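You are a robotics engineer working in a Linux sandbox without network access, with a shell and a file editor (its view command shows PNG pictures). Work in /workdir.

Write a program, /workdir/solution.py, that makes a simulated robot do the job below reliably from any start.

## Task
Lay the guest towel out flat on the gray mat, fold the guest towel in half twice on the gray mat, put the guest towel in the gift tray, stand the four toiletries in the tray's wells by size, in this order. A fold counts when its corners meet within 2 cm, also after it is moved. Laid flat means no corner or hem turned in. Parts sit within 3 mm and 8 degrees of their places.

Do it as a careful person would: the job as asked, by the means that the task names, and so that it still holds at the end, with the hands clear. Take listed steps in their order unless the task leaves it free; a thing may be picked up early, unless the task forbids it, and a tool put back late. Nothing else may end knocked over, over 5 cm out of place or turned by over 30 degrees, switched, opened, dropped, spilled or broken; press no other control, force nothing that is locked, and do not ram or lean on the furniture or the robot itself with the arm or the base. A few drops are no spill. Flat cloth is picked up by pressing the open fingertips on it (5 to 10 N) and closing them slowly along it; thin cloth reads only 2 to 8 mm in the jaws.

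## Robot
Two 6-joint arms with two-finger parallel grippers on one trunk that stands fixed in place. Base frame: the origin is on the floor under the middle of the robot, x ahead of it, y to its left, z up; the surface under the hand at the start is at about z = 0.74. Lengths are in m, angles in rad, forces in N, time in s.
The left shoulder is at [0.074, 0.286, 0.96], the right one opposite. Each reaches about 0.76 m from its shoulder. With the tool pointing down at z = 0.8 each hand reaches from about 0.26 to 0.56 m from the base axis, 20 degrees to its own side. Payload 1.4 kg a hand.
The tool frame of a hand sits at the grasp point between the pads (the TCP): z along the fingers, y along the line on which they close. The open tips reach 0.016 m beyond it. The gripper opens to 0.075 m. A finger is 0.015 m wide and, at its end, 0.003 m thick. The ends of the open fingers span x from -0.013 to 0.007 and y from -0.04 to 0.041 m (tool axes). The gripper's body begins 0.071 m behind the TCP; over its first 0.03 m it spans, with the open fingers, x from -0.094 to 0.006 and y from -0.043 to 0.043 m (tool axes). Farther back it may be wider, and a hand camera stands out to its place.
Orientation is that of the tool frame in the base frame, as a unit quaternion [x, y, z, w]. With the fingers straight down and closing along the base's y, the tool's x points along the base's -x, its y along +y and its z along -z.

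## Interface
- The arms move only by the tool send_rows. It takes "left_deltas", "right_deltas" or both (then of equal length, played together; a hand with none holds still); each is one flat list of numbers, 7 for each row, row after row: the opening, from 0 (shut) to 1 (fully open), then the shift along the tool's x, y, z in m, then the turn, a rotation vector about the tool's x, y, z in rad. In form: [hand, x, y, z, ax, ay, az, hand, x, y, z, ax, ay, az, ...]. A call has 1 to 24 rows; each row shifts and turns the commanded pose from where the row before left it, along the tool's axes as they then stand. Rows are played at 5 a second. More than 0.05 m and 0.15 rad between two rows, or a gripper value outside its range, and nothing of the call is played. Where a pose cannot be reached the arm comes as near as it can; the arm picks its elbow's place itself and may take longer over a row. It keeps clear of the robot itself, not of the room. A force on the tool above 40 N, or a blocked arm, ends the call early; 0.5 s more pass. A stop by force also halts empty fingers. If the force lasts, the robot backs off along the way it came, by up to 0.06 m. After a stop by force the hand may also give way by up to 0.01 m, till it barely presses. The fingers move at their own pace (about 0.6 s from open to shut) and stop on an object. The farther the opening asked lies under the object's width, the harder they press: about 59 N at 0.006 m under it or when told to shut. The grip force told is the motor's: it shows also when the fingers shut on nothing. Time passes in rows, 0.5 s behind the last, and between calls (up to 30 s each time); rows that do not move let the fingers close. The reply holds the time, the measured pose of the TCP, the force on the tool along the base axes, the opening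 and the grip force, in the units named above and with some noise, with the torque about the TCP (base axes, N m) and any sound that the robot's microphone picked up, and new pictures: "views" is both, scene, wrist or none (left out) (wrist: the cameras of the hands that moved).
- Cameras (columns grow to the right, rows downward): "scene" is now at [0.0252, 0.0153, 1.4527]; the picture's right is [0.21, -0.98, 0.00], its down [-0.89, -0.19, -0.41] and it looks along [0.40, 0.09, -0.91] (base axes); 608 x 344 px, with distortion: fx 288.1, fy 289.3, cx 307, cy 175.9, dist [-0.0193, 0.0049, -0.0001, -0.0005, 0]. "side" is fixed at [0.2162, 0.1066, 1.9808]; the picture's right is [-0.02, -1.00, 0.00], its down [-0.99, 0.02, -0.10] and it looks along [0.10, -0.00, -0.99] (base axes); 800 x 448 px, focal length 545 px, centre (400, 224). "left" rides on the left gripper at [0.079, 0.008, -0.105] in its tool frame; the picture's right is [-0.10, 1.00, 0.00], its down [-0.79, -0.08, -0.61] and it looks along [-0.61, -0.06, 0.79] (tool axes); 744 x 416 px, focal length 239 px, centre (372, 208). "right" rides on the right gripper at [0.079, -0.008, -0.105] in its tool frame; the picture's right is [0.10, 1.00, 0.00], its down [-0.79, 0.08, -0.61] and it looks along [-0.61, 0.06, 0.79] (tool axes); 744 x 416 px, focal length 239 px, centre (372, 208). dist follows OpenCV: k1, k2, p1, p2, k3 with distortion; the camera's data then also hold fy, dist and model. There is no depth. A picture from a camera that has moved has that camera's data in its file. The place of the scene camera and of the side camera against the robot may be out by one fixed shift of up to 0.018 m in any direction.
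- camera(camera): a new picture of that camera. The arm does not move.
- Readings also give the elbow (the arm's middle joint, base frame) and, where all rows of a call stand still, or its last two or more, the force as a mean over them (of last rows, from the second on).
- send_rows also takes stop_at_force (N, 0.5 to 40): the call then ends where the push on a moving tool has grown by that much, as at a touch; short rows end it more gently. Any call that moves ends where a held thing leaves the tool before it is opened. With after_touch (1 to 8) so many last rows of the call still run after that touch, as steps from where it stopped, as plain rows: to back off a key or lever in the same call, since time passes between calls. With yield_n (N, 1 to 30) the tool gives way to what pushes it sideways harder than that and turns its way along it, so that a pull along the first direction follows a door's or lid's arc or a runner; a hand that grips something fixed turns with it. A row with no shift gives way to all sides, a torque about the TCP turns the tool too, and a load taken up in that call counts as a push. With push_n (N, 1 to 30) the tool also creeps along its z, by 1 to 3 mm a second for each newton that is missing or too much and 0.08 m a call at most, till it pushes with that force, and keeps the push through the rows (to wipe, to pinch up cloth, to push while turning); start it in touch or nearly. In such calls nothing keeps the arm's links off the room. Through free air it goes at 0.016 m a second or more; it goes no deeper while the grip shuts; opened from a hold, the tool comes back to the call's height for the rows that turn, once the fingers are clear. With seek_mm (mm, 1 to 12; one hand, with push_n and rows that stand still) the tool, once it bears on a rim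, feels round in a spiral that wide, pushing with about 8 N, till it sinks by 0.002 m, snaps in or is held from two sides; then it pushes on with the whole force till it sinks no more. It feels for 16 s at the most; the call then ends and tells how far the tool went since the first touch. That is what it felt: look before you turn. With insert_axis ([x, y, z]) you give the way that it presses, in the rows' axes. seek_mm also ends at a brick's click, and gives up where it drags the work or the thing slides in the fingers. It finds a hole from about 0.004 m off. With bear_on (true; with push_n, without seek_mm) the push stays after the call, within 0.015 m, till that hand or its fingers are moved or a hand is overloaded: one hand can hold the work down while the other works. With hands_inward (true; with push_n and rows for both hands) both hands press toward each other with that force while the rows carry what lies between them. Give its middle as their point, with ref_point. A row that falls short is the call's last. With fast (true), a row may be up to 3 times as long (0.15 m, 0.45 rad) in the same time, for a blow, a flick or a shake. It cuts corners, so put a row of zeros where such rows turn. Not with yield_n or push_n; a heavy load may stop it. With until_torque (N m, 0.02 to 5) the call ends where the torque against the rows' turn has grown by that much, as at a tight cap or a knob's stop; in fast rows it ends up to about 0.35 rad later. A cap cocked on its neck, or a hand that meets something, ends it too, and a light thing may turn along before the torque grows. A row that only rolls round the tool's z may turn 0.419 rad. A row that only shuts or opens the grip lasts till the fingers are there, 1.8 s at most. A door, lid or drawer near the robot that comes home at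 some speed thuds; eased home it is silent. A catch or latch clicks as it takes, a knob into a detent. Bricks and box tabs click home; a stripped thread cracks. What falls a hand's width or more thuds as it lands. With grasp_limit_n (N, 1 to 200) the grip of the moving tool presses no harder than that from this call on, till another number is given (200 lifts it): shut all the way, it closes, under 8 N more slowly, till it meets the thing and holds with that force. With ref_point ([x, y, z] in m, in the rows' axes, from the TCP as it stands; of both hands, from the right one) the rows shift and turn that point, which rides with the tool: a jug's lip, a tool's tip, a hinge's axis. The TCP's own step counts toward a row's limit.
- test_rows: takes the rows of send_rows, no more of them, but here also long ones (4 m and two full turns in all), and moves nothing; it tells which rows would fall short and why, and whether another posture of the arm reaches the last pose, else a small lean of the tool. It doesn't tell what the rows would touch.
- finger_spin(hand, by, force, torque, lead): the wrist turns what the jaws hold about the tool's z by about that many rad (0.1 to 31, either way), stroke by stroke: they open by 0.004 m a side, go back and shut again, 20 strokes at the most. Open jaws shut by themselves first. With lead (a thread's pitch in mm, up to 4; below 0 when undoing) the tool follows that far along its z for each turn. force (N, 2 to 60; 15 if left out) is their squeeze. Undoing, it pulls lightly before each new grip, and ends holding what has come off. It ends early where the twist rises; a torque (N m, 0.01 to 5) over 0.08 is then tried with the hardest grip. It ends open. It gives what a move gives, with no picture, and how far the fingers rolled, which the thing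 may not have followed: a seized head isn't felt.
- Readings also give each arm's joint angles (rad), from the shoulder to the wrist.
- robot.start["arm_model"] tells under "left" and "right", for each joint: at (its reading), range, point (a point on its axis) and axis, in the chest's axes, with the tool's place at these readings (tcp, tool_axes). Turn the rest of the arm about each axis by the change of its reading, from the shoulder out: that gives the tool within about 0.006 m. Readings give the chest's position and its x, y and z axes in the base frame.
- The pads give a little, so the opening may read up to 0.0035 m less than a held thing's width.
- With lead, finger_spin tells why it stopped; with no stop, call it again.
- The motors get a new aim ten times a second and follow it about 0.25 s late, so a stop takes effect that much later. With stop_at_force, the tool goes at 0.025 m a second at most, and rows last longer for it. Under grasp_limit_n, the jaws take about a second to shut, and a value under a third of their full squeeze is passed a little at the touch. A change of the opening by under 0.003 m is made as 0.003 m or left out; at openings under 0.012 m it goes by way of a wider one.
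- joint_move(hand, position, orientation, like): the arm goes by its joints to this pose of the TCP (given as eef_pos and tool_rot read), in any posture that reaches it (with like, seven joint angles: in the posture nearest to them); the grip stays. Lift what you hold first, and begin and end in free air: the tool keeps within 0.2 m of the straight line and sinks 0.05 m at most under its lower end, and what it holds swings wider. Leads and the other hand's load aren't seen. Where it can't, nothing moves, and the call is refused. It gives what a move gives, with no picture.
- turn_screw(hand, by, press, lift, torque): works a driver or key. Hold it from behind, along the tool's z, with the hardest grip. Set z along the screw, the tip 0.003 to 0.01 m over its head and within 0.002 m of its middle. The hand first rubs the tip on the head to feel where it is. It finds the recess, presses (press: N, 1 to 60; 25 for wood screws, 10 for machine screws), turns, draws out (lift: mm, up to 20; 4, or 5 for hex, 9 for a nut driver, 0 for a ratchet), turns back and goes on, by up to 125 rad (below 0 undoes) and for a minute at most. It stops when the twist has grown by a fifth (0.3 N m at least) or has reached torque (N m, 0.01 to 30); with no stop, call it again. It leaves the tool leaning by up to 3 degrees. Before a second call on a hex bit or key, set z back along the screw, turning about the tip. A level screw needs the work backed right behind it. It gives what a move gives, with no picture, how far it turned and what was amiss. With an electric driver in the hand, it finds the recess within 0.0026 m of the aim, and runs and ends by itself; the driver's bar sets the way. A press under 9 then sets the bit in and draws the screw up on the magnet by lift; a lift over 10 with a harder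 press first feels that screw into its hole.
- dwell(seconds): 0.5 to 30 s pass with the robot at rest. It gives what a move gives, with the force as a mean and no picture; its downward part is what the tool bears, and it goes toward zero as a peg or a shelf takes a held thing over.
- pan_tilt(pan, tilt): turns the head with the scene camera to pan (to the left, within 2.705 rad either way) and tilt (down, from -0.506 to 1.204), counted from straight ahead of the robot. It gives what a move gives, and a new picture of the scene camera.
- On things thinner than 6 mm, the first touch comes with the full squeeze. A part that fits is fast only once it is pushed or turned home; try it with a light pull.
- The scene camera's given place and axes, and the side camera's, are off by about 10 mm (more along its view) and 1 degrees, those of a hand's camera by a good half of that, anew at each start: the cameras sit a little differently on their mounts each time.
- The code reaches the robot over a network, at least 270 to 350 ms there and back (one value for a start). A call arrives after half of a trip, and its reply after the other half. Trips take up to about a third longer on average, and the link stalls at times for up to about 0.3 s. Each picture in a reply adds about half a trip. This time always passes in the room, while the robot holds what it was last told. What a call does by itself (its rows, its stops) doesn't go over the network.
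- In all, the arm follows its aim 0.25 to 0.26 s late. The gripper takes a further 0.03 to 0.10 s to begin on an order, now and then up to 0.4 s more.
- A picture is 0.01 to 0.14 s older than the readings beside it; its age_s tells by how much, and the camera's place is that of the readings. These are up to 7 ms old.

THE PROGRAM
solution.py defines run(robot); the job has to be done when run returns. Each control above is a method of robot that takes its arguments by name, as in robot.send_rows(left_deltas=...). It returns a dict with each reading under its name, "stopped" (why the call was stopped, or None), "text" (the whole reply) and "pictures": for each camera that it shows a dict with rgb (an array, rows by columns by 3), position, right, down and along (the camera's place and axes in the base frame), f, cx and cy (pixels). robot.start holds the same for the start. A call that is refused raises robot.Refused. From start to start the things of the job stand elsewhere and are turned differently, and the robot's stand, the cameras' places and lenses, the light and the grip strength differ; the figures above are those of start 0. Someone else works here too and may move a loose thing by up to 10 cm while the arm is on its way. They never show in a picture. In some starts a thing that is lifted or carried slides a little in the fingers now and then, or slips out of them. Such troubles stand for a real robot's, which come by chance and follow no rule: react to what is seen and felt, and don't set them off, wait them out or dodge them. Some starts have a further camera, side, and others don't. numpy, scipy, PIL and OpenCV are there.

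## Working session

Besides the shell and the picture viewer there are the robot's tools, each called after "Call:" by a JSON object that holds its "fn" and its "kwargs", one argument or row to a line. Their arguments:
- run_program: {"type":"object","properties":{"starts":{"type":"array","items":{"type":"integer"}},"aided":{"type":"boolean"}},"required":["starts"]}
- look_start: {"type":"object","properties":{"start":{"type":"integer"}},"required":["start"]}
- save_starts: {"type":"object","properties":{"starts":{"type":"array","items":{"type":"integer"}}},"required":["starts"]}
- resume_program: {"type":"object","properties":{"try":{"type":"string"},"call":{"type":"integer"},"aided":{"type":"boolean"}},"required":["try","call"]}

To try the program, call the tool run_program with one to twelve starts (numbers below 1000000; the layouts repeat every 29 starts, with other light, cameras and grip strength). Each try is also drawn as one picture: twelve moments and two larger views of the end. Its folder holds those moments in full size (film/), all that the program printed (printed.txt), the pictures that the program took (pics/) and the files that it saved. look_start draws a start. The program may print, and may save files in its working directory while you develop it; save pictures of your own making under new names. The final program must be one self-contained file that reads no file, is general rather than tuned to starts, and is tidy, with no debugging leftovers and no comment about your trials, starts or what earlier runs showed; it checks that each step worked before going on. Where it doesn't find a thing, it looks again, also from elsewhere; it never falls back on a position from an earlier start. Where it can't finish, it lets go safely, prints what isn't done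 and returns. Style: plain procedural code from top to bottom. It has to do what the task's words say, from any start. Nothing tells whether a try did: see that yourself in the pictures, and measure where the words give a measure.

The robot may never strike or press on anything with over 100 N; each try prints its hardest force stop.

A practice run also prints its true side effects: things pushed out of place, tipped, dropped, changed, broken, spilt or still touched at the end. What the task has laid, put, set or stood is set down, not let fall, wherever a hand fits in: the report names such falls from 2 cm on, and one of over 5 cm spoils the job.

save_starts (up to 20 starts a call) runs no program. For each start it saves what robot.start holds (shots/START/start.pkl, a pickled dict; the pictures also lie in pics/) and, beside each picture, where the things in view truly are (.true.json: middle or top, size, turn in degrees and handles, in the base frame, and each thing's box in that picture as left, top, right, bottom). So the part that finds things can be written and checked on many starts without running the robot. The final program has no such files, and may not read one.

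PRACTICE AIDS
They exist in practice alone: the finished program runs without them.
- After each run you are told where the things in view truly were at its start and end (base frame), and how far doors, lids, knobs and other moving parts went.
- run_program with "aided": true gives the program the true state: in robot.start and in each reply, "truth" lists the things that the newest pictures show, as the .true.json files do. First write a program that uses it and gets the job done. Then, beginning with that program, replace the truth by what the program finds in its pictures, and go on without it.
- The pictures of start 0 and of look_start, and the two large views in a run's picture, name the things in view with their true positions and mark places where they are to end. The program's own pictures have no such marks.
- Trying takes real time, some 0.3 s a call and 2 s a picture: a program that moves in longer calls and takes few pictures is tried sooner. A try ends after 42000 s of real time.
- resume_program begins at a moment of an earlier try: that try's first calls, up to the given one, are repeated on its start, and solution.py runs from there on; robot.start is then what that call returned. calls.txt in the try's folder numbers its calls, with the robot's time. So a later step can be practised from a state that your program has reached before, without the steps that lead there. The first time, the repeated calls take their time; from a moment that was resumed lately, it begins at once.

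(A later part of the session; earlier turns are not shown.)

```bash
cd /workdir; for r in runs/034_*; do echo ${r:14} $(grep -E 'STATE|FLAT' $r/log.txt | grep -vE '^  #' | sed 's/STATE //;s/in the //' | tr -d '[]' | tr '\n' ' ' | cut -c1-420); done; python tools/ops.py 034 slack squeeze3 | grep -v MISS| sed 's/  z \[[^]]*\]//;s/ | FLAT.*//;s/ | NOT FLAT.*//' | awk '!(/fold1/ && !/STRIP/)' | cut -c1-170 | head -120
```

```text
3849 173 FLAT 216 halved 278 folded 285 ready 308 folded 317 ready 362 tray 411 askew 576 FLAT 621 halved 643 askew 1254 NOT FLAT 1254 anyhow
3880 346 FLAT 391 halved 455 folded 462 ready 508 tray 554 askew 897 FLAT 941 halved 1005 folded 1033 askew 1246 FLAT 1289 halved
3910 165 FLAT 212 halved 263 folded 288 halved 288 askew 635 FLAT 680 halved 747 folded 754 ready 776 folded 784 ready 830 tray 896 askew 1158 FLAT 1208 halved 1229 askew 1277 NOT FLAT 1277 anyhow
3941 118 FLAT 163 halved 223 folded 230 ready 276 tray 324 askew 619 FLAT 666 halved 729 folded 737 ready 782 tray 831 askew 1052 FLAT 1096 halved 1160 folded 1167 ready 1212 tray 1274 askew
3972 173 FLAT 218 halved 240 askew 536 FLAT 582 halved 634 folded 641 askew 926 FLAT 974 halved 1036 folded 1043 askew 1285 NOT FLAT 1285 anyhow
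3973 122 FLAT 167 halved 237 folded 244 ready 286 tray 352 askew 735 FLAT 778 halved 844 folded 872 askew 1035 FLAT 1080 halved 1152 folded 1159 ready 1206 tray 1260 askew
4005 168 FLAT 214 halved 236 askew 716 FLAT 758 halved 781 askew 941 FLAT 987 halved 1054 folded 1062 ready 1107 tray 1157 askew 1266 NOT FLAT 1266 anyhow
4041 176 FLAT 225 halved 233 askew 1000 FLAT 1046 halved 1109 folded 1117 ready 1180 tray 1183 anyhow 1286 NOT FLAT 1286 anyhow
4073 154 FLAT 198 halved 261 folded 268 askew 503 FLAT 548 halved 570 askew 1270 NOT FLAT 1270 anyhow
4104 723 FLAT 763 halved 825 folded 832 askew 1002 FLAT 1046 halved 1114 folded 1121 ready 1165 tray 1230 askew 1279 NOT FLAT 1279 anyhow
4138 263 FLAT 309 halved 372 folded 380 ready 425 tray 471 askew 813 FLAT 859 halved 886 askew 1201 FLAT 1249 halved 1304 folded
4172 158 FLAT 206 halved 228 askew 484 FLAT 529 halved 551 askew 1280 NOT FLAT 1280 anyhow
    233 fold1 stays(-1.0 +0.2) moves(+1.0 -0.2) top 2.3 | STRIP 0.1235 0.0085 | STRIP 0.1257 0.0073 | folded
    281 fold2      al -0.8 +0.6 -0.5  ac -0.1 -1.6 -1.1 gap 1.2 span 2.1 top 4.0 w12.7 cant0.85 | FOLD 0.0133 | ready | folded
    313 fold2      al -0.3 +1.4 -0.1  ac -0.1 -1.8 -1.1 gap 1.5 span 2.4 top 3.3 | FOLD 0.0216 | ready | in the tray
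    366 after tray al +0.9 +2.6 +1.4  ac +0.3 -1.1 +0.8 gap 1.2 span 2.8 top 5.3 w16.0 cant0.71 <0.008 8> | TRAY 0.0223 | askew
    639 fold1 stays(-1.5 +0.7) moves(+0.4 +0.3) top 2.3 | STRIP 0.1296 0.0169 | askew
    409 fold1 stays(-1.0 -0.2) moves(+0.2 -0.2) top 2.4 | STRIP 0.1298 0.0095 | STRIP 0.1228 0.0019 | folded
    458 fold2      al -1.0 +0.1 -1.6  ac -0.1 -0.9 -0.3 gap 1.8 span 1.9 top 4.2 w13.5 cant0.86 | FOLD 0.0151 | ready | in the tray
    512 after tray al -0.2 +0.7 -1.1  ac +0.3 -0.7 +1.0 gap 1.9 span 2.5 top 6.2 w17.2 cant0.61 <0.004 8> | TRAY 0.0278 | askew
    959 fold1 stays(-1.0 +1.1) moves(-0.2 -0.9) top 2.5 | STRIP 0.1262 0.0159 | STRIP 0.1314 0.0085 | folded
    1008 fold2      al -0.9 +0.8 -1.8  ac +1.2 +1.1 +2.5 gap 2.6 span 3.1 top 4.0 w15.8 cant0.70 | FOLD 0.0295
    1029 after stroke al -0.8 +0.9 -1.4  ac +1.1 +1.1 +2.8 gap 2.3 span 3.1 top 3.9 | FOLD 0.0273 | askew
start3910    215 fold1 stays(-0.3 -0.2) moves(+1.0 -0.6) top 2.3 w2.5 w3.6 | STRIP 0.1254 0.0023 | STRIP 0.1228 0.0079 | folded
    266 fold2      al -0.3 +0.3 -2.0  ac +0.0 -0.2 -0.1 gap 2.3 span 2.3 top 4.2 w15.9 cant0.75 | FOLD 0.0293
    288 after stroke al +0.0 -0.3 -1.5  ac +0.0 -1.3 -0.7 gap 1.2 span 1.6 top 7.0 | halved
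    698 fold1 stays(-0.7 +1.2) moves(+0.4 -0.1) top 2.8 | STRIP 0.1243 0.0155 | STRIP 0.1328 0.0093 | folded
    750 fold2      al -0.6 +0.8 -1.2  ac +1.2 -0.5 +0.0 gap 2.0 span 2.2 top 5.0 w15.7 cant0.81 | FOLD 0.0215 | ready | folded
    780 fold2      al -0.2 +1.1 -0.8  ac +0.8 -0.5 +0.1 gap 1.9 span 2.0 top 4.8 | FOLD 0.021 | ready | in the tray
    833 after tray al +0.2 +2.3 +0.4  ac +1.4 +0.8 +1.8 gap 1.9 span 2.4 top 5.1 w17.7 cant0.56 <0.008 8>
    849 after nudge al +0.4 +2.3 +0.4  ac +1.6 +0.9 +2.0 gap 2.0 span 2.5 top 5.2 | TRAY 0.0264 | askew
    1225 fold1 stays(-0.9 +1.0) moves(+1.2 +1.0) top 2.2 | STRIP 0.1362 0.0144 | askew
    180 fold1 stays(-1.1 +0.5) moves(+0.8 -0.7) top 2.2 | STRIP 0.119 0.0136 | STRIP 0.1238 0.0067 | folded
    226 fold2      al -1.0 +0.3 -1.2  ac +0.6 +0.5 +0.7 gap 1.6 span 1.6 top 4.4 w15.9 cant0.80 | FOLD 0.0169 | ready | in the tray
    279 after tray al -0.5 +1.2 +0.1  ac +0.3 +0.1 +1.0 gap 1.1 span 1.7 top 5.8 w14.4 cant0.71 <0.008 8> | TRAY inf | askew
    683 fold1 stays(-0.8 +0.5) moves(-0.1 -1.1) top 2.8 | STRIP 0.1183 0.0119 | STRIP 0.1255 0.0085 | folded
    732 fold2      al -0.9 +0.5 -1.8  ac +0.5 -1.0 -0.1 gap 2.3 span 2.5 top 3.9 w15.9 cant0.75 | FOLD 0.0196 | ready | in the tray
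    786 after tray al +1.2 +2.3 +0.2  ac +1.5 +0.4 +2.0 gap 2.1 span 2.6 top 5.3 w13.7 cant0.65 <0.004 12> | TRAY 0.0274 | askew
    1113 fold1 stays(-1.1 +0.6) moves(+1.1 +0.4) top 3.2 | STRIP 0.1251 0.0124 | STRIP 0.1252 0.0112 | folded
    1163 fold2      al -0.8 +0.1 -1.3  ac +0.5 -0.4 -1.0 gap 1.4 span 1.6 top 4.2 w10.4 cant0.85 | FOLD 0.0136 | ready | in the tray
    1216 after tray al +0.7 +2.4 +1.8  ac +0.4 +0.3 +0.5 gap 0.5 span 2.4 top 5.2 w20.7 cant0.71 <0.008 8>
    1231 after nudge al +0.7 +2.3 +2.0  ac +0.5 +0.2 +0.4 gap 0.3 span 2.3 top 5.1 | TRAY 0.007 | askew
    236 fold1 stays(-1.7 +1.0) moves(+0.9 -0.3) top 2.8 | STRIP 0.1194 inf | askew
    586 fold1 stays(-0.7 +1.2) moves(+0.2 -0.4) top 2.6 w2.4 w4.9 | STRIP 0.1271 0.0136 | STRIP 0.1273 0.0032 | folded
    637 fold2      al -0.6 -0.3 -2.2  ac +1.1 +0.2 +1.3 gap 1.9 span 2.5 top 3.9 w15.9 cant0.80 | FOLD inf | askew
    991 fold1 stays(-1.4 +0.3) moves(+1.0 -0.7) top 2.2 | STRIP 0.1277 0.0128 | STRIP 0.1301 0.0113 | folded
    1039 fold2      al -1.1 +0.7 -0.6  ac +0.3 -2.0 -0.4 gap 1.4 span 2.9 top 4.8 w12.2 cant0.80 | FOLD inf | askew
    185 fold1 stays(-0.3 +0.4) moves(+1.0 +0.1) top 2.2 | STRIP 0.1292 0.0062 | STRIP 0.1255 0.0069 | folded
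    240 fold2      al -0.1 +0.2 -1.0  ac +0.3 +0.4 +0.4 gap 1.2 span 1.2 top 4.4 w15.5 cant0.80 | FOLD 0.0113 | ready | in the tray
    290 after tray al +1.4 +2.2 +1.6  ac +0.7 +0.9 +1.6 gap 0.6 span 2.4 top 5.6 w19.5 cant0.71 <0.004 8>
    305 after nudge al +1.4 +2.2 +1.5  ac +0.8 +1.0 +1.6 gap 0.7 span 2.5 top 5.2 | TRAY 0.0082 | askew
    796 fold1 stays(-0.8 -0.0) moves(+0.3 -0.8) top 2.2 | STRIP 0.1214 0.0069 | STRIP 0.1281 0.0031 | folded
    847 fold2      al -0.7 +0.4 -2.3  ac +0.1 -0.8 +1.3 gap 2.7 span 3.4 top 4.1 w15.8 cant0.70 | FOLD 0.0293
    868 after stroke al -0.7 +0.4 -2.0  ac +0.1 -0.8 +1.3 gap 2.4 span 3.2 top 4.1 | FOLD 0.0341 | askew
    1102 fold1 stays(-0.7 +0.9) moves(+0.3 +0.1) top 2.2 | STRIP 0.1242 0.0117 | STRIP 0.1249 0.003 | folded
    1155 fold2      al -0.6 -0.0 -1.9  ac +0.9 +0.6 +0.6 gap 1.8 span 1.9 top 4.1 w15.2 cant0.70 | FOLD 0.0189 | ready | in the tray
    1210 after tray al -0.0 +1.6 +0.4  ac +0.2 +0.0 +0.4 gap 1.2 span 1.6 top 5.8 w14.6 cant0.72 <0.004 12> | TRAY 0.0119 | askew
    232 fold1 stays(-1.0 +1.2) moves(+0.7 -0.3) top 2.2 | STRIP 0.1285 0.017 | askew
    777 fold1 stays(-1.7 +0.7) moves(+0.6 -0.4) top 2.6 | STRIP 0.1225 0.0195 | askew
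    1005 fold1 stays(-1.1 +1.1) moves(+0.4 +0.1) top 2.1 | STRIP 0.1286 0.0164 | STRIP 0.1247 0.0052 | folded
    1057 fold2      al -1.0 +0.2 -1.3  ac +1.1 +0.1 +0.2 gap 1.5 span 1.5 top 4.1 w16.2 cant0.76 | FOLD 0.0196 | ready | in the tray
    1111 after tray al +0.8 +2.5 +1.5  ac +0.3 -0.2 -0.1 gap 1.0 span 2.5 top 4.6 w16.0 cant0.67 <0.004 12> | TRAY 0.0108 | askew
start4041    229 fold1 stays(-1.6 +0.9) moves(+0.9 -0.8) top 2.2 w7.0 w4.2 | STRIP 0.1203 inf | askew
    1064 fold1 stays(-1.5 -0.1) moves(+0.5 -0.4) top 2.4 | STRIP 0.1248 0.0126 | STRIP 0.1286 0.0052 | folded
    1112 fold2      al -1.2 +0.1 -1.7  ac +0.2 -0.4 -0.2 gap 1.8 span 1.8 top 3.6 w7.2 cant0.84 | FOLD 0.0147 | ready
    1139 after slide al -1.2 +0.1 -1.6  ac -0.0 -0.7 -0.5 gap 1.7 span 1.7 top 3.5 | in the tray
    1183 after tray al +13.9 +14.9 +14.9  ac -2.0 -2.6 -2.4 gap -0.0 span 15.1 top 5.7 w12.9 cant0.76 <0.004 8> | anyhow
    215 fold1 stays(-1.1 +0.8) moves(+0.6 +0.1) top 2.4 | STRIP 0.1208 0.014 | STRIP 0.1233 0.0075 | folded
    264 fold2      al -1.0 +1.6 +0.7  ac +0.7 -0.8 +0.1 gap 0.9 span 3.0 top 3.9 w15.3 cant0.65 | FOLD 0.0296 | askew
    566 fold1 stays(-1.2 +0.8) moves(+0.2 -0.7) top 2.6 | STRIP 0.118 0.0167 | askew
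    780 fold1 stays(-1.0 -0.1) moves(+0.6 -0.3) top 2.8 | STRIP 0.1203 0.0122 | STRIP 0.131 0.0065 | folded
    828 fold2      al -0.7 +0.7 -1.1  ac +0.4 +0.1 +0.2 gap 1.8 span 1.8 top 3.9 w13.0 cant0.81 | FOLD inf | askew
    1064 fold1 stays(-1.0 -0.3) moves(+0.4 -0.1) top 2.5 | STRIP 0.129 0.0095 | STRIP 0.1286 0.0014 | folded
    1117 fold2      al -1.0 +0.5 -1.4  ac +0.1 -1.2 -0.6 gap 1.8 span 1.9 top 4.5 w13.3 cant0.71 | FOLD 0.015 | ready | in the tray
    1169 after tray al +0.5 +2.0 +0.9  ac +0.6 -0.6 +0.6 gap 1.1 span 2.1 top 5.7 w19.3 cant0.71 <0.008 8>
    1184 after nudge al +0.5 +2.0 +0.9  ac +0.6 -0.5 +0.6 gap 1.1 span 2.1 top 5.4 | TRAY 0.0161 | askew
    327 fold1 stays(+0.0 -0.6) moves(+0.9 +0.4) top 2.2 | STRIP 0.1266 0.0056 | STRIP 0.1258 0.0083 | folded
    376 fold2      al +0.0 +0.3 -0.4  ac -0.5 -0.4 -1.0 gap 0.7 span 1.0 top 4.2 w13.0 cant0.60 | FOLD 0.0102 | ready | in the tray
    429 after tray al +0.8 +1.2 +0.6  ac +0.3 +0.3 +0.3 gap 0.6 span 1.2 top 5.5 w19.1 cant0.71 <0.004 12> | TRAY 0.0101 | askew
    877 fold1 stays(-1.2 -1.0) moves(+2.5 +0.6) top 2.5 | STRIP 0.1235 0.0138 | STRIP 0.1233 inf | askew
    224 fold1 stays(-2.3 +0.9) moves(+0.8 -1.4) top 2.3 | STRIP 0.1178 inf | askew
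    547 fold1 stays(-2.0 +1.2) moves(+0.3 -1.0) top 2.3 | STRIP 0.1237 0.0243 | askew/workdir/tools/ops.py:25: RuntimeWarning: invalid value encountered in divide
  al=(c[0]-c[3])[:2]; al/=np.linalg.norm(al); hd=np.arctan2(al[1],al[0]); M=np.array([al,[way*al[1],-way*al[0]]]).T
```

```bash
cd /workdir; python tools/cr.py 034 squeeze3 | cut -c1-200; python tools/acts.py 034 | cut -c1-400
```

```text
3849 l+1 8 dz-1.2 cant0.21 scoop-1.1 F13 | dz-1.9 w16.0 F6 | h3.4 c0.71 sl0.45 w9.7 | al +1.2 +1.2 +1.5 ac +0.4 +0.7 +1.9 span 2.8
3880 l+1 8 dz-1.3 cant0.21 scoop-1.2 F12 | dz-2.4 w17.2 F6 | h3.4 c0.61 sl0.75 w13.9 | al +0.8 +0.6 +0.5 ac +0.4 +0.2 +1.3 span 2.5
3910 l+1 8 dz-0.9 cant0.21 scoop-0.9 F12 | dz-1.9 w17.7 F6 | h3.3 c0.56 sl0.45 w11.7 | al +0.4 +1.1 +1.2 ac +0.6 +1.3 +1.7 span 2.4
3941 l+1 8 dz-2.1 cant0.21 scoop-2.2 F14 | dz-1.3 w14.4 F3 | h3.3 c0.71 sl0.75 w10.7 | al +0.5 +0.9 +1.3 ac -0.2 -0.4 +0.3 span 1.7
3941 l+1 12 dz-1.7 cant0.22 scoop-1.9 F11 | dz-1.3 w13.7 F8 | h3.1 c0.65 sl0.75 w10.4 | al +2.1 +1.7 +2.0 ac +1.0 +1.5 +2.1 span 2.6
3941 l+1 8 dz-1.8 cant0.21 scoop-1.9 F10 | dz-2.9 w20.7 F12 | h3.3 c0.71 sl0.75 w11.5 | al +1.5 +2.3 +3.1 ac -0.0 +0.8 +1.5 span 2.4
3973 l+1 8 dz-0.5 cant0.20 scoop-0.2 F11 | dz-0.6 w19.5 F10 | h3.4 c0.71 sl0.75 w10.9 | al +1.5 +2.0 +2.6 ac +0.4 +0.5 +1.2 span 2.4
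3973 l+1 12 dz-0.2 cant0.21 scoop-0.2 F12 | dz+1.2 w14.6 F5 | h3.7 c0.72 sl0.75 w10.9 | al +0.6 +1.6 +2.3 ac -0.7 -0.6 -0.2 span 1.6
4005 l+1 12 dz-1.4 cant0.22 scoop-1.5 F11 | dz-1.8 w16.0 F7 | h3.4 c0.67 sl1.1 w10.1 | al +1.8 +2.3 +2.8 ac -0.7 -0.3 -0.3 span 2.5
4041 l-1 8 dz+0.5 cant0.21 scoop+0.7 F5 | dz+1.5 w12.9 F6 | h2.9 c0.76 sl0.45 w9.1 | al +15.1 +14.8 +16.5 ac -2.0 -1.9 -1.9 span 15.1
4104 l+1 8 dz+1.1 cant0.21 scoop+1.0 F11 | dz+1.7 w19.3 F4 | h3.5 c0.71 sl0.75 w12.2 | al +1.5 +1.5 +2.3 ac +0.5 +0.5 +1.2 span 2.1
4138 l+1 12 dz+2.2 cant0.20 scoop+2.4 F10 | dz+2.0 w19.1 F6 | h3.5 c0.71 sl0.75 w14.4 | al +0.7 +0.9 +1.0 ac +0.8 +0.7 +1.3 span 1.2
MISS                 n=  4 dt  43 flat  0   47>45 49>40 65>65 86>84
first swing          n= 12 dt  39 flat  0   31>64 31>63 31>64 31>66 31>59 31>63 31>75 31>61 31>63 31>74 31>65 31>64
slide                n=  6 dt  16 flat  0   35>39 41>47 51>50 54>57 61>62 61>62
spread diag far      n=  9 dt  59 flat  1   42>44 44>61 44>48 50>57 51>45 51>62 53>52 55>41 70>100
spread diag near     n= 12 dt  60 flat  0   39>56 40>46 41>49 44>56 44>52 49>56 56>59 56>64 57>54 61>54 66>56 68>47
spread long far      n= 13 dt  59 flat  7   33>100 45>86 45>100 46>94 47>51 47>100 47>100 52>94 54>99 59>99 62>99 63>100 84>99
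spread long near     n= 39 dt  55 flat 13   44>85 44>48 45>46 49>44 56>43 56>43 57>100 57>100 59>89 61>83 62>44 63>80 63>100 63>80 64>84 64>100 64>84 64>80 65>73 65>78 66>100 73>98 75>86 80>86 80>100 83>100 84>70 84>100 85>81 86>100 86>88 86>65 87>86 88>52 89>99 94>63 96>57 99>99 99>100
spread multi far     n= 11 dt  59 flat  2   33>85 35>61 40>35 43>49 44>56 44>44 49>51 50>99 53>66 62>99 64>63
spread multi near    n=  9 dt  57 flat  0   40>65 45>60 46>95 46>84 49>61 50>73 51>62 52>39 53>49
spread none far      n=  1 dt  55 flat  0   51>50
spread none near     n=  1 dt  58 flat  0   62>62
spread one far       n=  9 dt  56 flat  0   36>69 48>55 53>50 56>59 60>87 61>54 62>62 65>100 70>99
spread one near      n= 25 dt  54 flat  8   43>64 43>45 50>50 52>57 52>52 52>83 55>56 56>52 59>70 70>74 73>70 78>80 80>100 80>99 81>86 84>97 84>100 85>100 86>84 94>97 94>99 95>94 97>99 100>99 100>96
swing 0 corners      n= 11 dt  42 flat  0   19>49 26>31 27>19 28>36 28>25 31>53 32>51 33>49 49>47 49>73 50>59
swing 1 corners      n= 24 dt  42 flat  0   39>41 39>40 44>49 44>48 44>44 45>50 45>44 48>51 49>43 51>39 51>46 54>44 56>61 57>55 57>42 59>33 62>62 62>41 63>44 69>50 73>45 74>66 74>47 83>68
swing 2 corners      n= 13 dt  46 flat  0   35>51 43>57 49>53 51>43 51>42 51>45 51>46 51>40 52>44 52>44 52>45 53>52 53>51
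swing 3 corners      n=  5 dt  42 flat  0   25>44 27>49 27>28 28>56 28>48
swing 4 corners      n= 10 dt  44 flat  0   25>49 26>32 26>53 26>53 26>33 27>28 27>33 27>35 27>51 28>49
```

```bash
cd /workdir; ls; ls runs | tail -15; wc -l src/*
```

```text
__pycache__
pics
runs
shots
sim
solution.py
src
start0
tmp
tools
033_start3757
033_start3788
033_start3818
034_start3849
034_start3880
034_start3910
034_start3941
034_start3972
034_start3973
034_start4005
034_start4041
034_start4073
034_start4104
034_start4138
034_start4172
    140 src/a_base.py
    121 src/b_move.py
    229 src/c_see.py
    147 src/d_survey.py
     76 src/dev.py
     87 src/e_tray.py
    155 src/f_hand.py
    198 src/g_towel.py
    600 src/h_cloth.py
    251 src/i_fold.py
    139 src/j_things.py
    340 src/k_wells.py
    184 src/l_main.py
      0 src/old
     80 src/x10.py
     23 src/x11.py
     65 src/x12.py
     52 src/x13.py
     49 src/x14.py
     58 src/x15.py
    100 src/x16.py
     36 src/x17.py
     28 src/x18.py
     40 src/x19.py
    107 src/x2.py
     28 src/x20.py
     63 src/x3.py
     69 src/x4.py
     21 src/x5.py
     33 src/x6.py
     37 src/x7.py
     13 src/x8.py
     25 src/x9.py
     25 src/xp.py
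   3619 total
```

```bash
cd /workdir; cat src/i_fold.py
```

```text
# ---------------------------------------------------------------- folding

POISE = 0.028
STRIP_HALF, PACKET_HALF = np.array([0.185, 0.062]), np.array([0.101, 0.07])


def turned_over(grip, corner, outward, inset, flap):
    """The grip as it lays its edge, turned over, on a corner that lies below; so much cloth unrolls from the fingers."""
    end = landing(corner - outward * inset, -grip["inward"], -grip["side"], flap, grip["layers"], MAT_TOP + LAYER * grip["layers"])
    return {**end, "corner": corner, "outward": outward, "tilt": grip["tilt"], "jaw": grip["jaw"] + 0.015}


def follow_edge(hand, end):
    """Shift an edge's place with the hem below it, as the slanted hand's camera has just seen that."""
    corner = edge_near(seen(hand), end["corner"], -end["inward"], end["outward"], MAT_TOP + 0.003)
    log("edge", end["corner"], corner, fingertip(hand))
    tw("hover")
    if corner is not None:
        end.update(spot=end["spot"] + corner - end["corner"], corner=corner)


def follow_corner(hand, end, limit):
    """Shift an edge's place with the corner below it, as the hand's camera has just seen that."""
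    level = end["floor"] + 0.5 * (end["floor"] - MAT_TOP) - 0.002
    corner = corner_near(seen(hand), end["corner"], -end["inward"], end["outward"], level)
    log("far", hand, end["corner"], corner, (fingertip(hand)[:2] - (end["corner"] if corner is None else corner)) @ end["inward"], fingertip(hand)[2] - MAT_TOP)
    if corner is not None and length(corner - end["corner"]) < limit:
        end.update(spot=end["spot"] + corner - end["corner"], corner=corner)


def follow_hem(ends, hands, limit, gap):
    """Let these hands follow their corners, and keep the two places a gap apart, so that the held hem isn't stretched."""
    for hand in hands:
        follow_corner(hand, ends[hand], limit)
    apart = ends["left"]["spot"] - ends["right"]["spot"]
    log("gap", length(apart) - gap)
    for hand, end in ends.items():
        end["spot"] = end["spot"] - SIDE[hand] * unit(apart) * (length(apart) - gap) / 2
    tw("hover")


def lay_on(ends, gap):
    """Line the held hem up with the corners below while the layers still slide on each other, then set it straight down."""
    follow_hem(ends, HANDS, 0.05, gap)
    for hand, end in ends.items():
        fit_turn(hand, end)
    for stop in ((0.034, 0.042, 0.3), (0.006, 0.058, 0.1)):
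        if not carry({h: [hover(end, *stop)] * 3 for h, end in ends.items()}, 0.015, "wrist"):
            return False
        follow_hem(ends, HANDS, 0.018, gap)
    move({h: [clamp_step(end, 0.0, UP * POISE, 3)] for h, end in ends.items()})
    for k in range(3):
        goals = {h: clamp_step(end, 0.0, UP * POISE)[:2] for h, end in ends.items()}
        off = {h: goal for h, goal in goals.items() if not k or length(goal[0] - measured(h)[0]) > 0.003}
        if not off or not correct(off, "wrist"):
            break
        follow_hem(ends, off, 0.018, gap)
    set_down(ends, POISE, 0.035)
    return True


def first_fold(rim):
    """Lift the near hem, which draws the far one within reach, and lay it on that."""
    near_left, near_right, _, _ = corners_of(rim)
    along = unit(near_left - near_right)
    ahead, grips, ends = -left_of(along), {}, {}

    def track_of(grip):
        return [hover(grip, *stop) for stop in ((0.0, 0.03, 0.3), (-0.02, 0.15, 0.2), (0.0, 0.11, 0.0), (0.04, 0.075, -0.3))]
    for hand, corner in (("right", near_right), ("left", near_left)):
        grips[hand] = clamp(corner - SIDE[hand] * along * INSET, ahead, -1, play=0.15)
        steady_tilt(hand, grips[hand], track_of)
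    if not take(grips, rim):
        return False
    gap = length(fingertip("left") - fingertip("right")) - V["slack"]
    if not carry({h: track_of(grip) + track_of(grip)[-1:] for h, grip in grips.items()}, 0.025, "wrist"):
        return False
    for hand, grip in grips.items():
        outward, flap = SIDE[hand] * along, V["flap1"][hand] + 0.009 * (ramp(grip_width(hand), 0.0025, 0.0029) - 1)
        ends[hand] = turned_over(grip, grip["spot"] + ahead * 0.135 + outward * INSET, outward, INSET + SIDE[hand] * V["glide"], flap)
    return lay_on(ends, gap)


def slant_for(hand, end, height, slope, most, jaw):
    """The largest cant with which a hand can set an edge down and slip out from under it, and what it then lacks in reach or room."""
    cants = np.arange(most, 0.25, -0.05)
    tip, (yaw, _, tilt) = hover(end, 0.0, height, 0.0)
    axes = grip_axes(np.column_stack([np.full(len(cants), yaw), end["side"] * cants, np.full(len(cants), tilt)]))
    lack = sum(shortfall(hand, tip + at(-end["inward"], slope) * out, axes, jaw) for out in np.linspace(0, way_out(end, slope), 5))
    return cants[lack.argmin()], lack.min()


def second_fold(rim):
    """Lay the strip's left end on its right one. The fingers roll over with it, so that its two layers stay together."""
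    near_moves, _, stays, moves = corners_of(rim)
    along = unit(stays - moves)
    grip = clamp(moves + unit(near_moves - moves) * 0.027, along, -1, 0.05, 2, play=0.15)
    radius, high = (length(stays - moves) - 0.09) / 2, LONG / 2 - 0.045

    def track_of(grip):
        arc = ((0.7, 0.4), (1.1, 0.2), (1.5, 0.0), (1.85, -0.2), (2.15, -0.35))
        return [hover(grip, 0.012, 0.035, 0.5)] + [hover(grip, radius * (1 - np.cos(a)), high * np.sin(a), cant) for a, cant in arc]
    log("fold2", steady_tilt("left", grip, track_of))
    track = track_of(grip)
    if not take({"left": grip}, rim, V["squeeze"]) or not carry({"left": track + track[-1:]}, 0.025, "wrist"):
        return False
    end = turned_over(grip, stays, left_of(along), 0.024 - V["across2"], 0.04 + V["short2"])
    follow_corner("left", end, 0.08)
    end["turn"] = grip["turn"] * [1, 1, 0]
    cant = slant_for("left", end, 0.016, 0.15, 0.95, 0.028)[0]
    if not carry({"left": [hover(end, 0.025, 0.075, 0.45)] * 2}, 0.015, "wrist"):
        return False
    follow_corner("left", end, 0.03)
    if not carry({"left": [hover(end, 0.004, 0.045, cant)] * 2}, 0.015, "wrist"):
        return False
    follow_edge("left", end)
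    cant = slant_for("left", end, 0.016, 0.15, cant, 0.028)[0]
    move({"left": [air_step("left", *hover(end, 0.0, 0.027, cant), rows=3)]})
    for k in range(3):
        goal = air_step("left", *hover(end, 0.0, 0.027, cant))[:2]
        if k and length(goal[0] - measured("left")[0]) < 0.003 or not correct({"left": goal}, "wrist"):
            break
        follow_edge("left", end)
    tw("held2")
    slip_out("left", end, 0.011, 0.15, 0.012)
    return True


# ---------------------------------------------------------------- carrying the folded towel

def packet_grip(make, pose, half, side, floor):
    """A grip on the folded towel's open end; its frame's x runs to that end, and the corners lie to the left."""
    grip = make(from_frame(half - [0, V["inset3"]], pose), -ray(pose[2]), side, V["depth3"], 4, play=0.1, floor=floor)
    if floor > MAT_TOP:
        grip["jaw"] = grip["depth"] + 0.008
    return {**grip, "pose": pose, "hang": 2 * half[0] - grip["depth"] - 0.01, "cant": V["cant3"], "force": V["force3"]}


def laying_packet(end):
    """The track that brushes the hanging packet down, and slants the fingers so that they can slip out."""
    hang, cant = end["hang"], end["cant"]
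    return laying(end, hang, V["drag3"])[:2] + [hover(end, hang + V["drag3"] - 0.08, hang - 0.05, 0.7 * cant), hover(end, 0.0, 0.03, cant)]


def strain(hand, grip):
    """What a grip on all layers costs a hand: it holds them best upright, within easy reach."""
    out = grip["spot"] - arm_base(hand)
    return fit_turn(hand, grip) + 3 * abs(grip["turn"][1]) + 3 * max(length(out) - 0.42, 0) + 0.1 * abs(wrap(grip["yaw"] - heading(out)))


def landing_strain(hand, end):
    """Choose the hand's tilt and cant for laying the packet down and the slope at which it leaves; tells what they cost."""
    options = []
    for tilt in (0.0, 0.12, -0.12, 0.25, -0.25):
        for slope in (0.45, 0.75, 1.1):
            cant, lack = slant_for(hand, {**end, "turn": (end["yaw"], tilt, 0.0)}, 0.02, slope, end["cant"], 0.036)
            options.append((4 * abs(tilt) + 6 * max(0.72 - cant, 0) + 0.6 * (slope - 0.45) + 10 * (lack > 0) + lack, tilt, cant, slope))
    cost, tilt, cant, slope = min(options)
    end.update(turn=np.array([end["yaw"], tilt, 0.0]), cant=cant, slope=slope)
    if cost < 12:
        cost += max(eased(hand, tip, wish, 0.008)[1] for tip, wish in laying_packet(end))
    return cost + 2 * max(length(end["spot"] - arm_base(hand)) - 0.42, 0)


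def landings(half, goals, floor):
    """For each hand and each side of its jaws, the cheapest way to lay the packet down at one of the goals."""
    found = []
    for hand in HANDS:
        for side in (1, -1):
            ends = [packet_grip(landing, goal, half, side, floor) for goal in goals]
            costs = [landing_strain(hand, end) for end in ends]
            found.append((min(costs) + 0.8 * (side < 0), hand, ends[np.argmin(costs)]))
    log("landings", [(round(float(c), 2), h, e["side"], round(float(e["cant"]), 2), round(float(e["pose"][2]), 2)) for c, h, e in found])
    return sorted(found, key=lambda option: option[0])


def plan_carry(pose, half, options):
    """The cheapest way from a pose to one of the landings: its cost, the hand, and the two grips."""
    plans = []
    for cost, hand, end in options:
        grip = packet_grip(clamp, pose, half, end["side"], ground(pose[:2]))
        plans.append((cost + strain(hand, grip), hand, grip, end))
    return min(plans, key=lambda plan: plan[0])


def tray_poses(half):
    """The two ways in which the folded towel can lie in the tray's compartment, with the spare length at its open end.

    They allow for the way it hangs aslant from a grip near its corners."""
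    middle = from_frame(COMPARTMENT, state["tray"])
    lead = np.array([0.004 - np.clip(0.107 - half[0], 0, 0.015), V["aside3"]])
    return [np.append(from_frame(lead, np.append(middle, lie)), lie + V["yaw3"]) for lie in state["tray"][2] + np.array([0.5, -0.5]) * np.pi]


def handy_pose(pose, half, options):
    """A pose on the mat, near this one, from which the folded towel goes best to one of the landings, and what that costs."""
    found = [(np.inf, pose)]
    for turned in -np.array([0.5, 0.65, 0.8, 1.0, 1.15]) * np.pi:
        goals = [np.append(spot, state["place"][2] + turned) for spot in from_frame(plan_grid(0.03, (0.08, -0.16), (0.18, 0.15)).reshape(-1, 2), state["place"])]
        edges = np.array([from_frame(box_points([*-half, 0], [*half, 0], (5, 5, 1))[:, :2], goal) for goal in goals])
        free = (room_around(edges).min(1) > 0.035) & (box_distance(in_frame(edges, state["mat"]), MAT).max(1) < -0.01)
        for cost, hand, end in options[:2]:
            grips = [packet_grip(clamp, goal, half, end["side"], MAT_TOP) for goal in np.array(goals)[free]]
            prices = [3 * max(length(grip["spot"] - arm_base(hand)) - 0.4, 0) + 3 * max(0.3 - grip["spot"][0], 0) + length(grip["pose"][:2] - pose[:2])
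                      + 0.1 * abs(wrap(grip["pose"][2] - pose[2])) for grip in grips]
            found += [(cost + prices[k] + strain(hand, grips[k]), grips[k]["pose"]) for k in np.argsort(prices)[:12:3]]
    log("handy", min(found, key=lambda option: option[0]))
    return min(found, key=lambda option: option[0])[::-1]


def follow_tray(end):
    """Shift a landing in the tray with the tray, if the head's picture shows that it has been moved."""
    before, tray = state["tray"], tray_near(without_load(look("scene")))
    log("tray now", None if tray is None else tray - before)
    if tray is not None and 0.015 < length(tray[:2] - before[:2]) < 0.13 and abs(wrap(tray[2] - before[2])) < 0.5:
        note_tray(tray)
        turned = wrap(tray[2] - before[2])
        end.update(spot=from_frame(in_frame(end["spot"], before), tray), inward=ray(heading(end["inward"]) + turned), turn=end["turn"] + [turned, 0, 0])


def carry_packet(rim, hand, grip, end):
    """Hang the folded towel up by all its layers at its open end, and lay it down as the end grip tells."""
    log("carry", hand, grip["side"], grip["turn"], end["turn"], end["cant"], end["slope"], end["pose"])
    if not take({hand: grip}, rim, V["squeeze3"]):
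        return False
    tw("nipped")
    hang, (top, wish) = end["hang"], laying_packet(end)[0]
    passed = np.linspace(grip["spot"] + grip["inward"] * 0.8 * hang, top[:2], 20)
    under = [solid[3] for solid in state["solids"].values() if box_distance(in_frame(passed, solid[0]), solid[1]).min() < 0.13]
    high = max(max(under + [MAT_TOP]) + hang + 0.04, top[2])
    stops = (0.005, 0.04, 0.6), (0.25 * hang, 0.7 * hang, 0.4), (0.7 * hang, hang + 0.02, 0.2), (0.8 * hang, high - grip["floor"], 0.0)
    if not carry({hand: [hover(grip, *stop) for stop in stops]}, 0.03):
        return False
    log("hanging", grip_width(hand))
    first, places = aimed_angles(hand), sweep(hand, aimed_tip(hand), at(top, high), 4)
    if not carry({hand: [(place, first + (unwound(hand, top, wish) - first) * k / 4) for k, place in enumerate(places)]}, 0.04):
        return False
    if end["floor"] > MAT_TOP:
        follow_tray(end)
    track = laying_packet(end)
    if not carry({hand: track[:1] * 4}, 0.03, DEV_BOTH):
        return False
    tw("over4")
    if not carry({hand: track}, 0.022):
        return False
    settle({hand: air_step(hand, *track[-1])[:2]}, 0.004, 1)
    slip_out(hand, end, 0.013, end["slope"], V["widen3"])
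    state["open"] = heading(-end["inward"])
    return True
```

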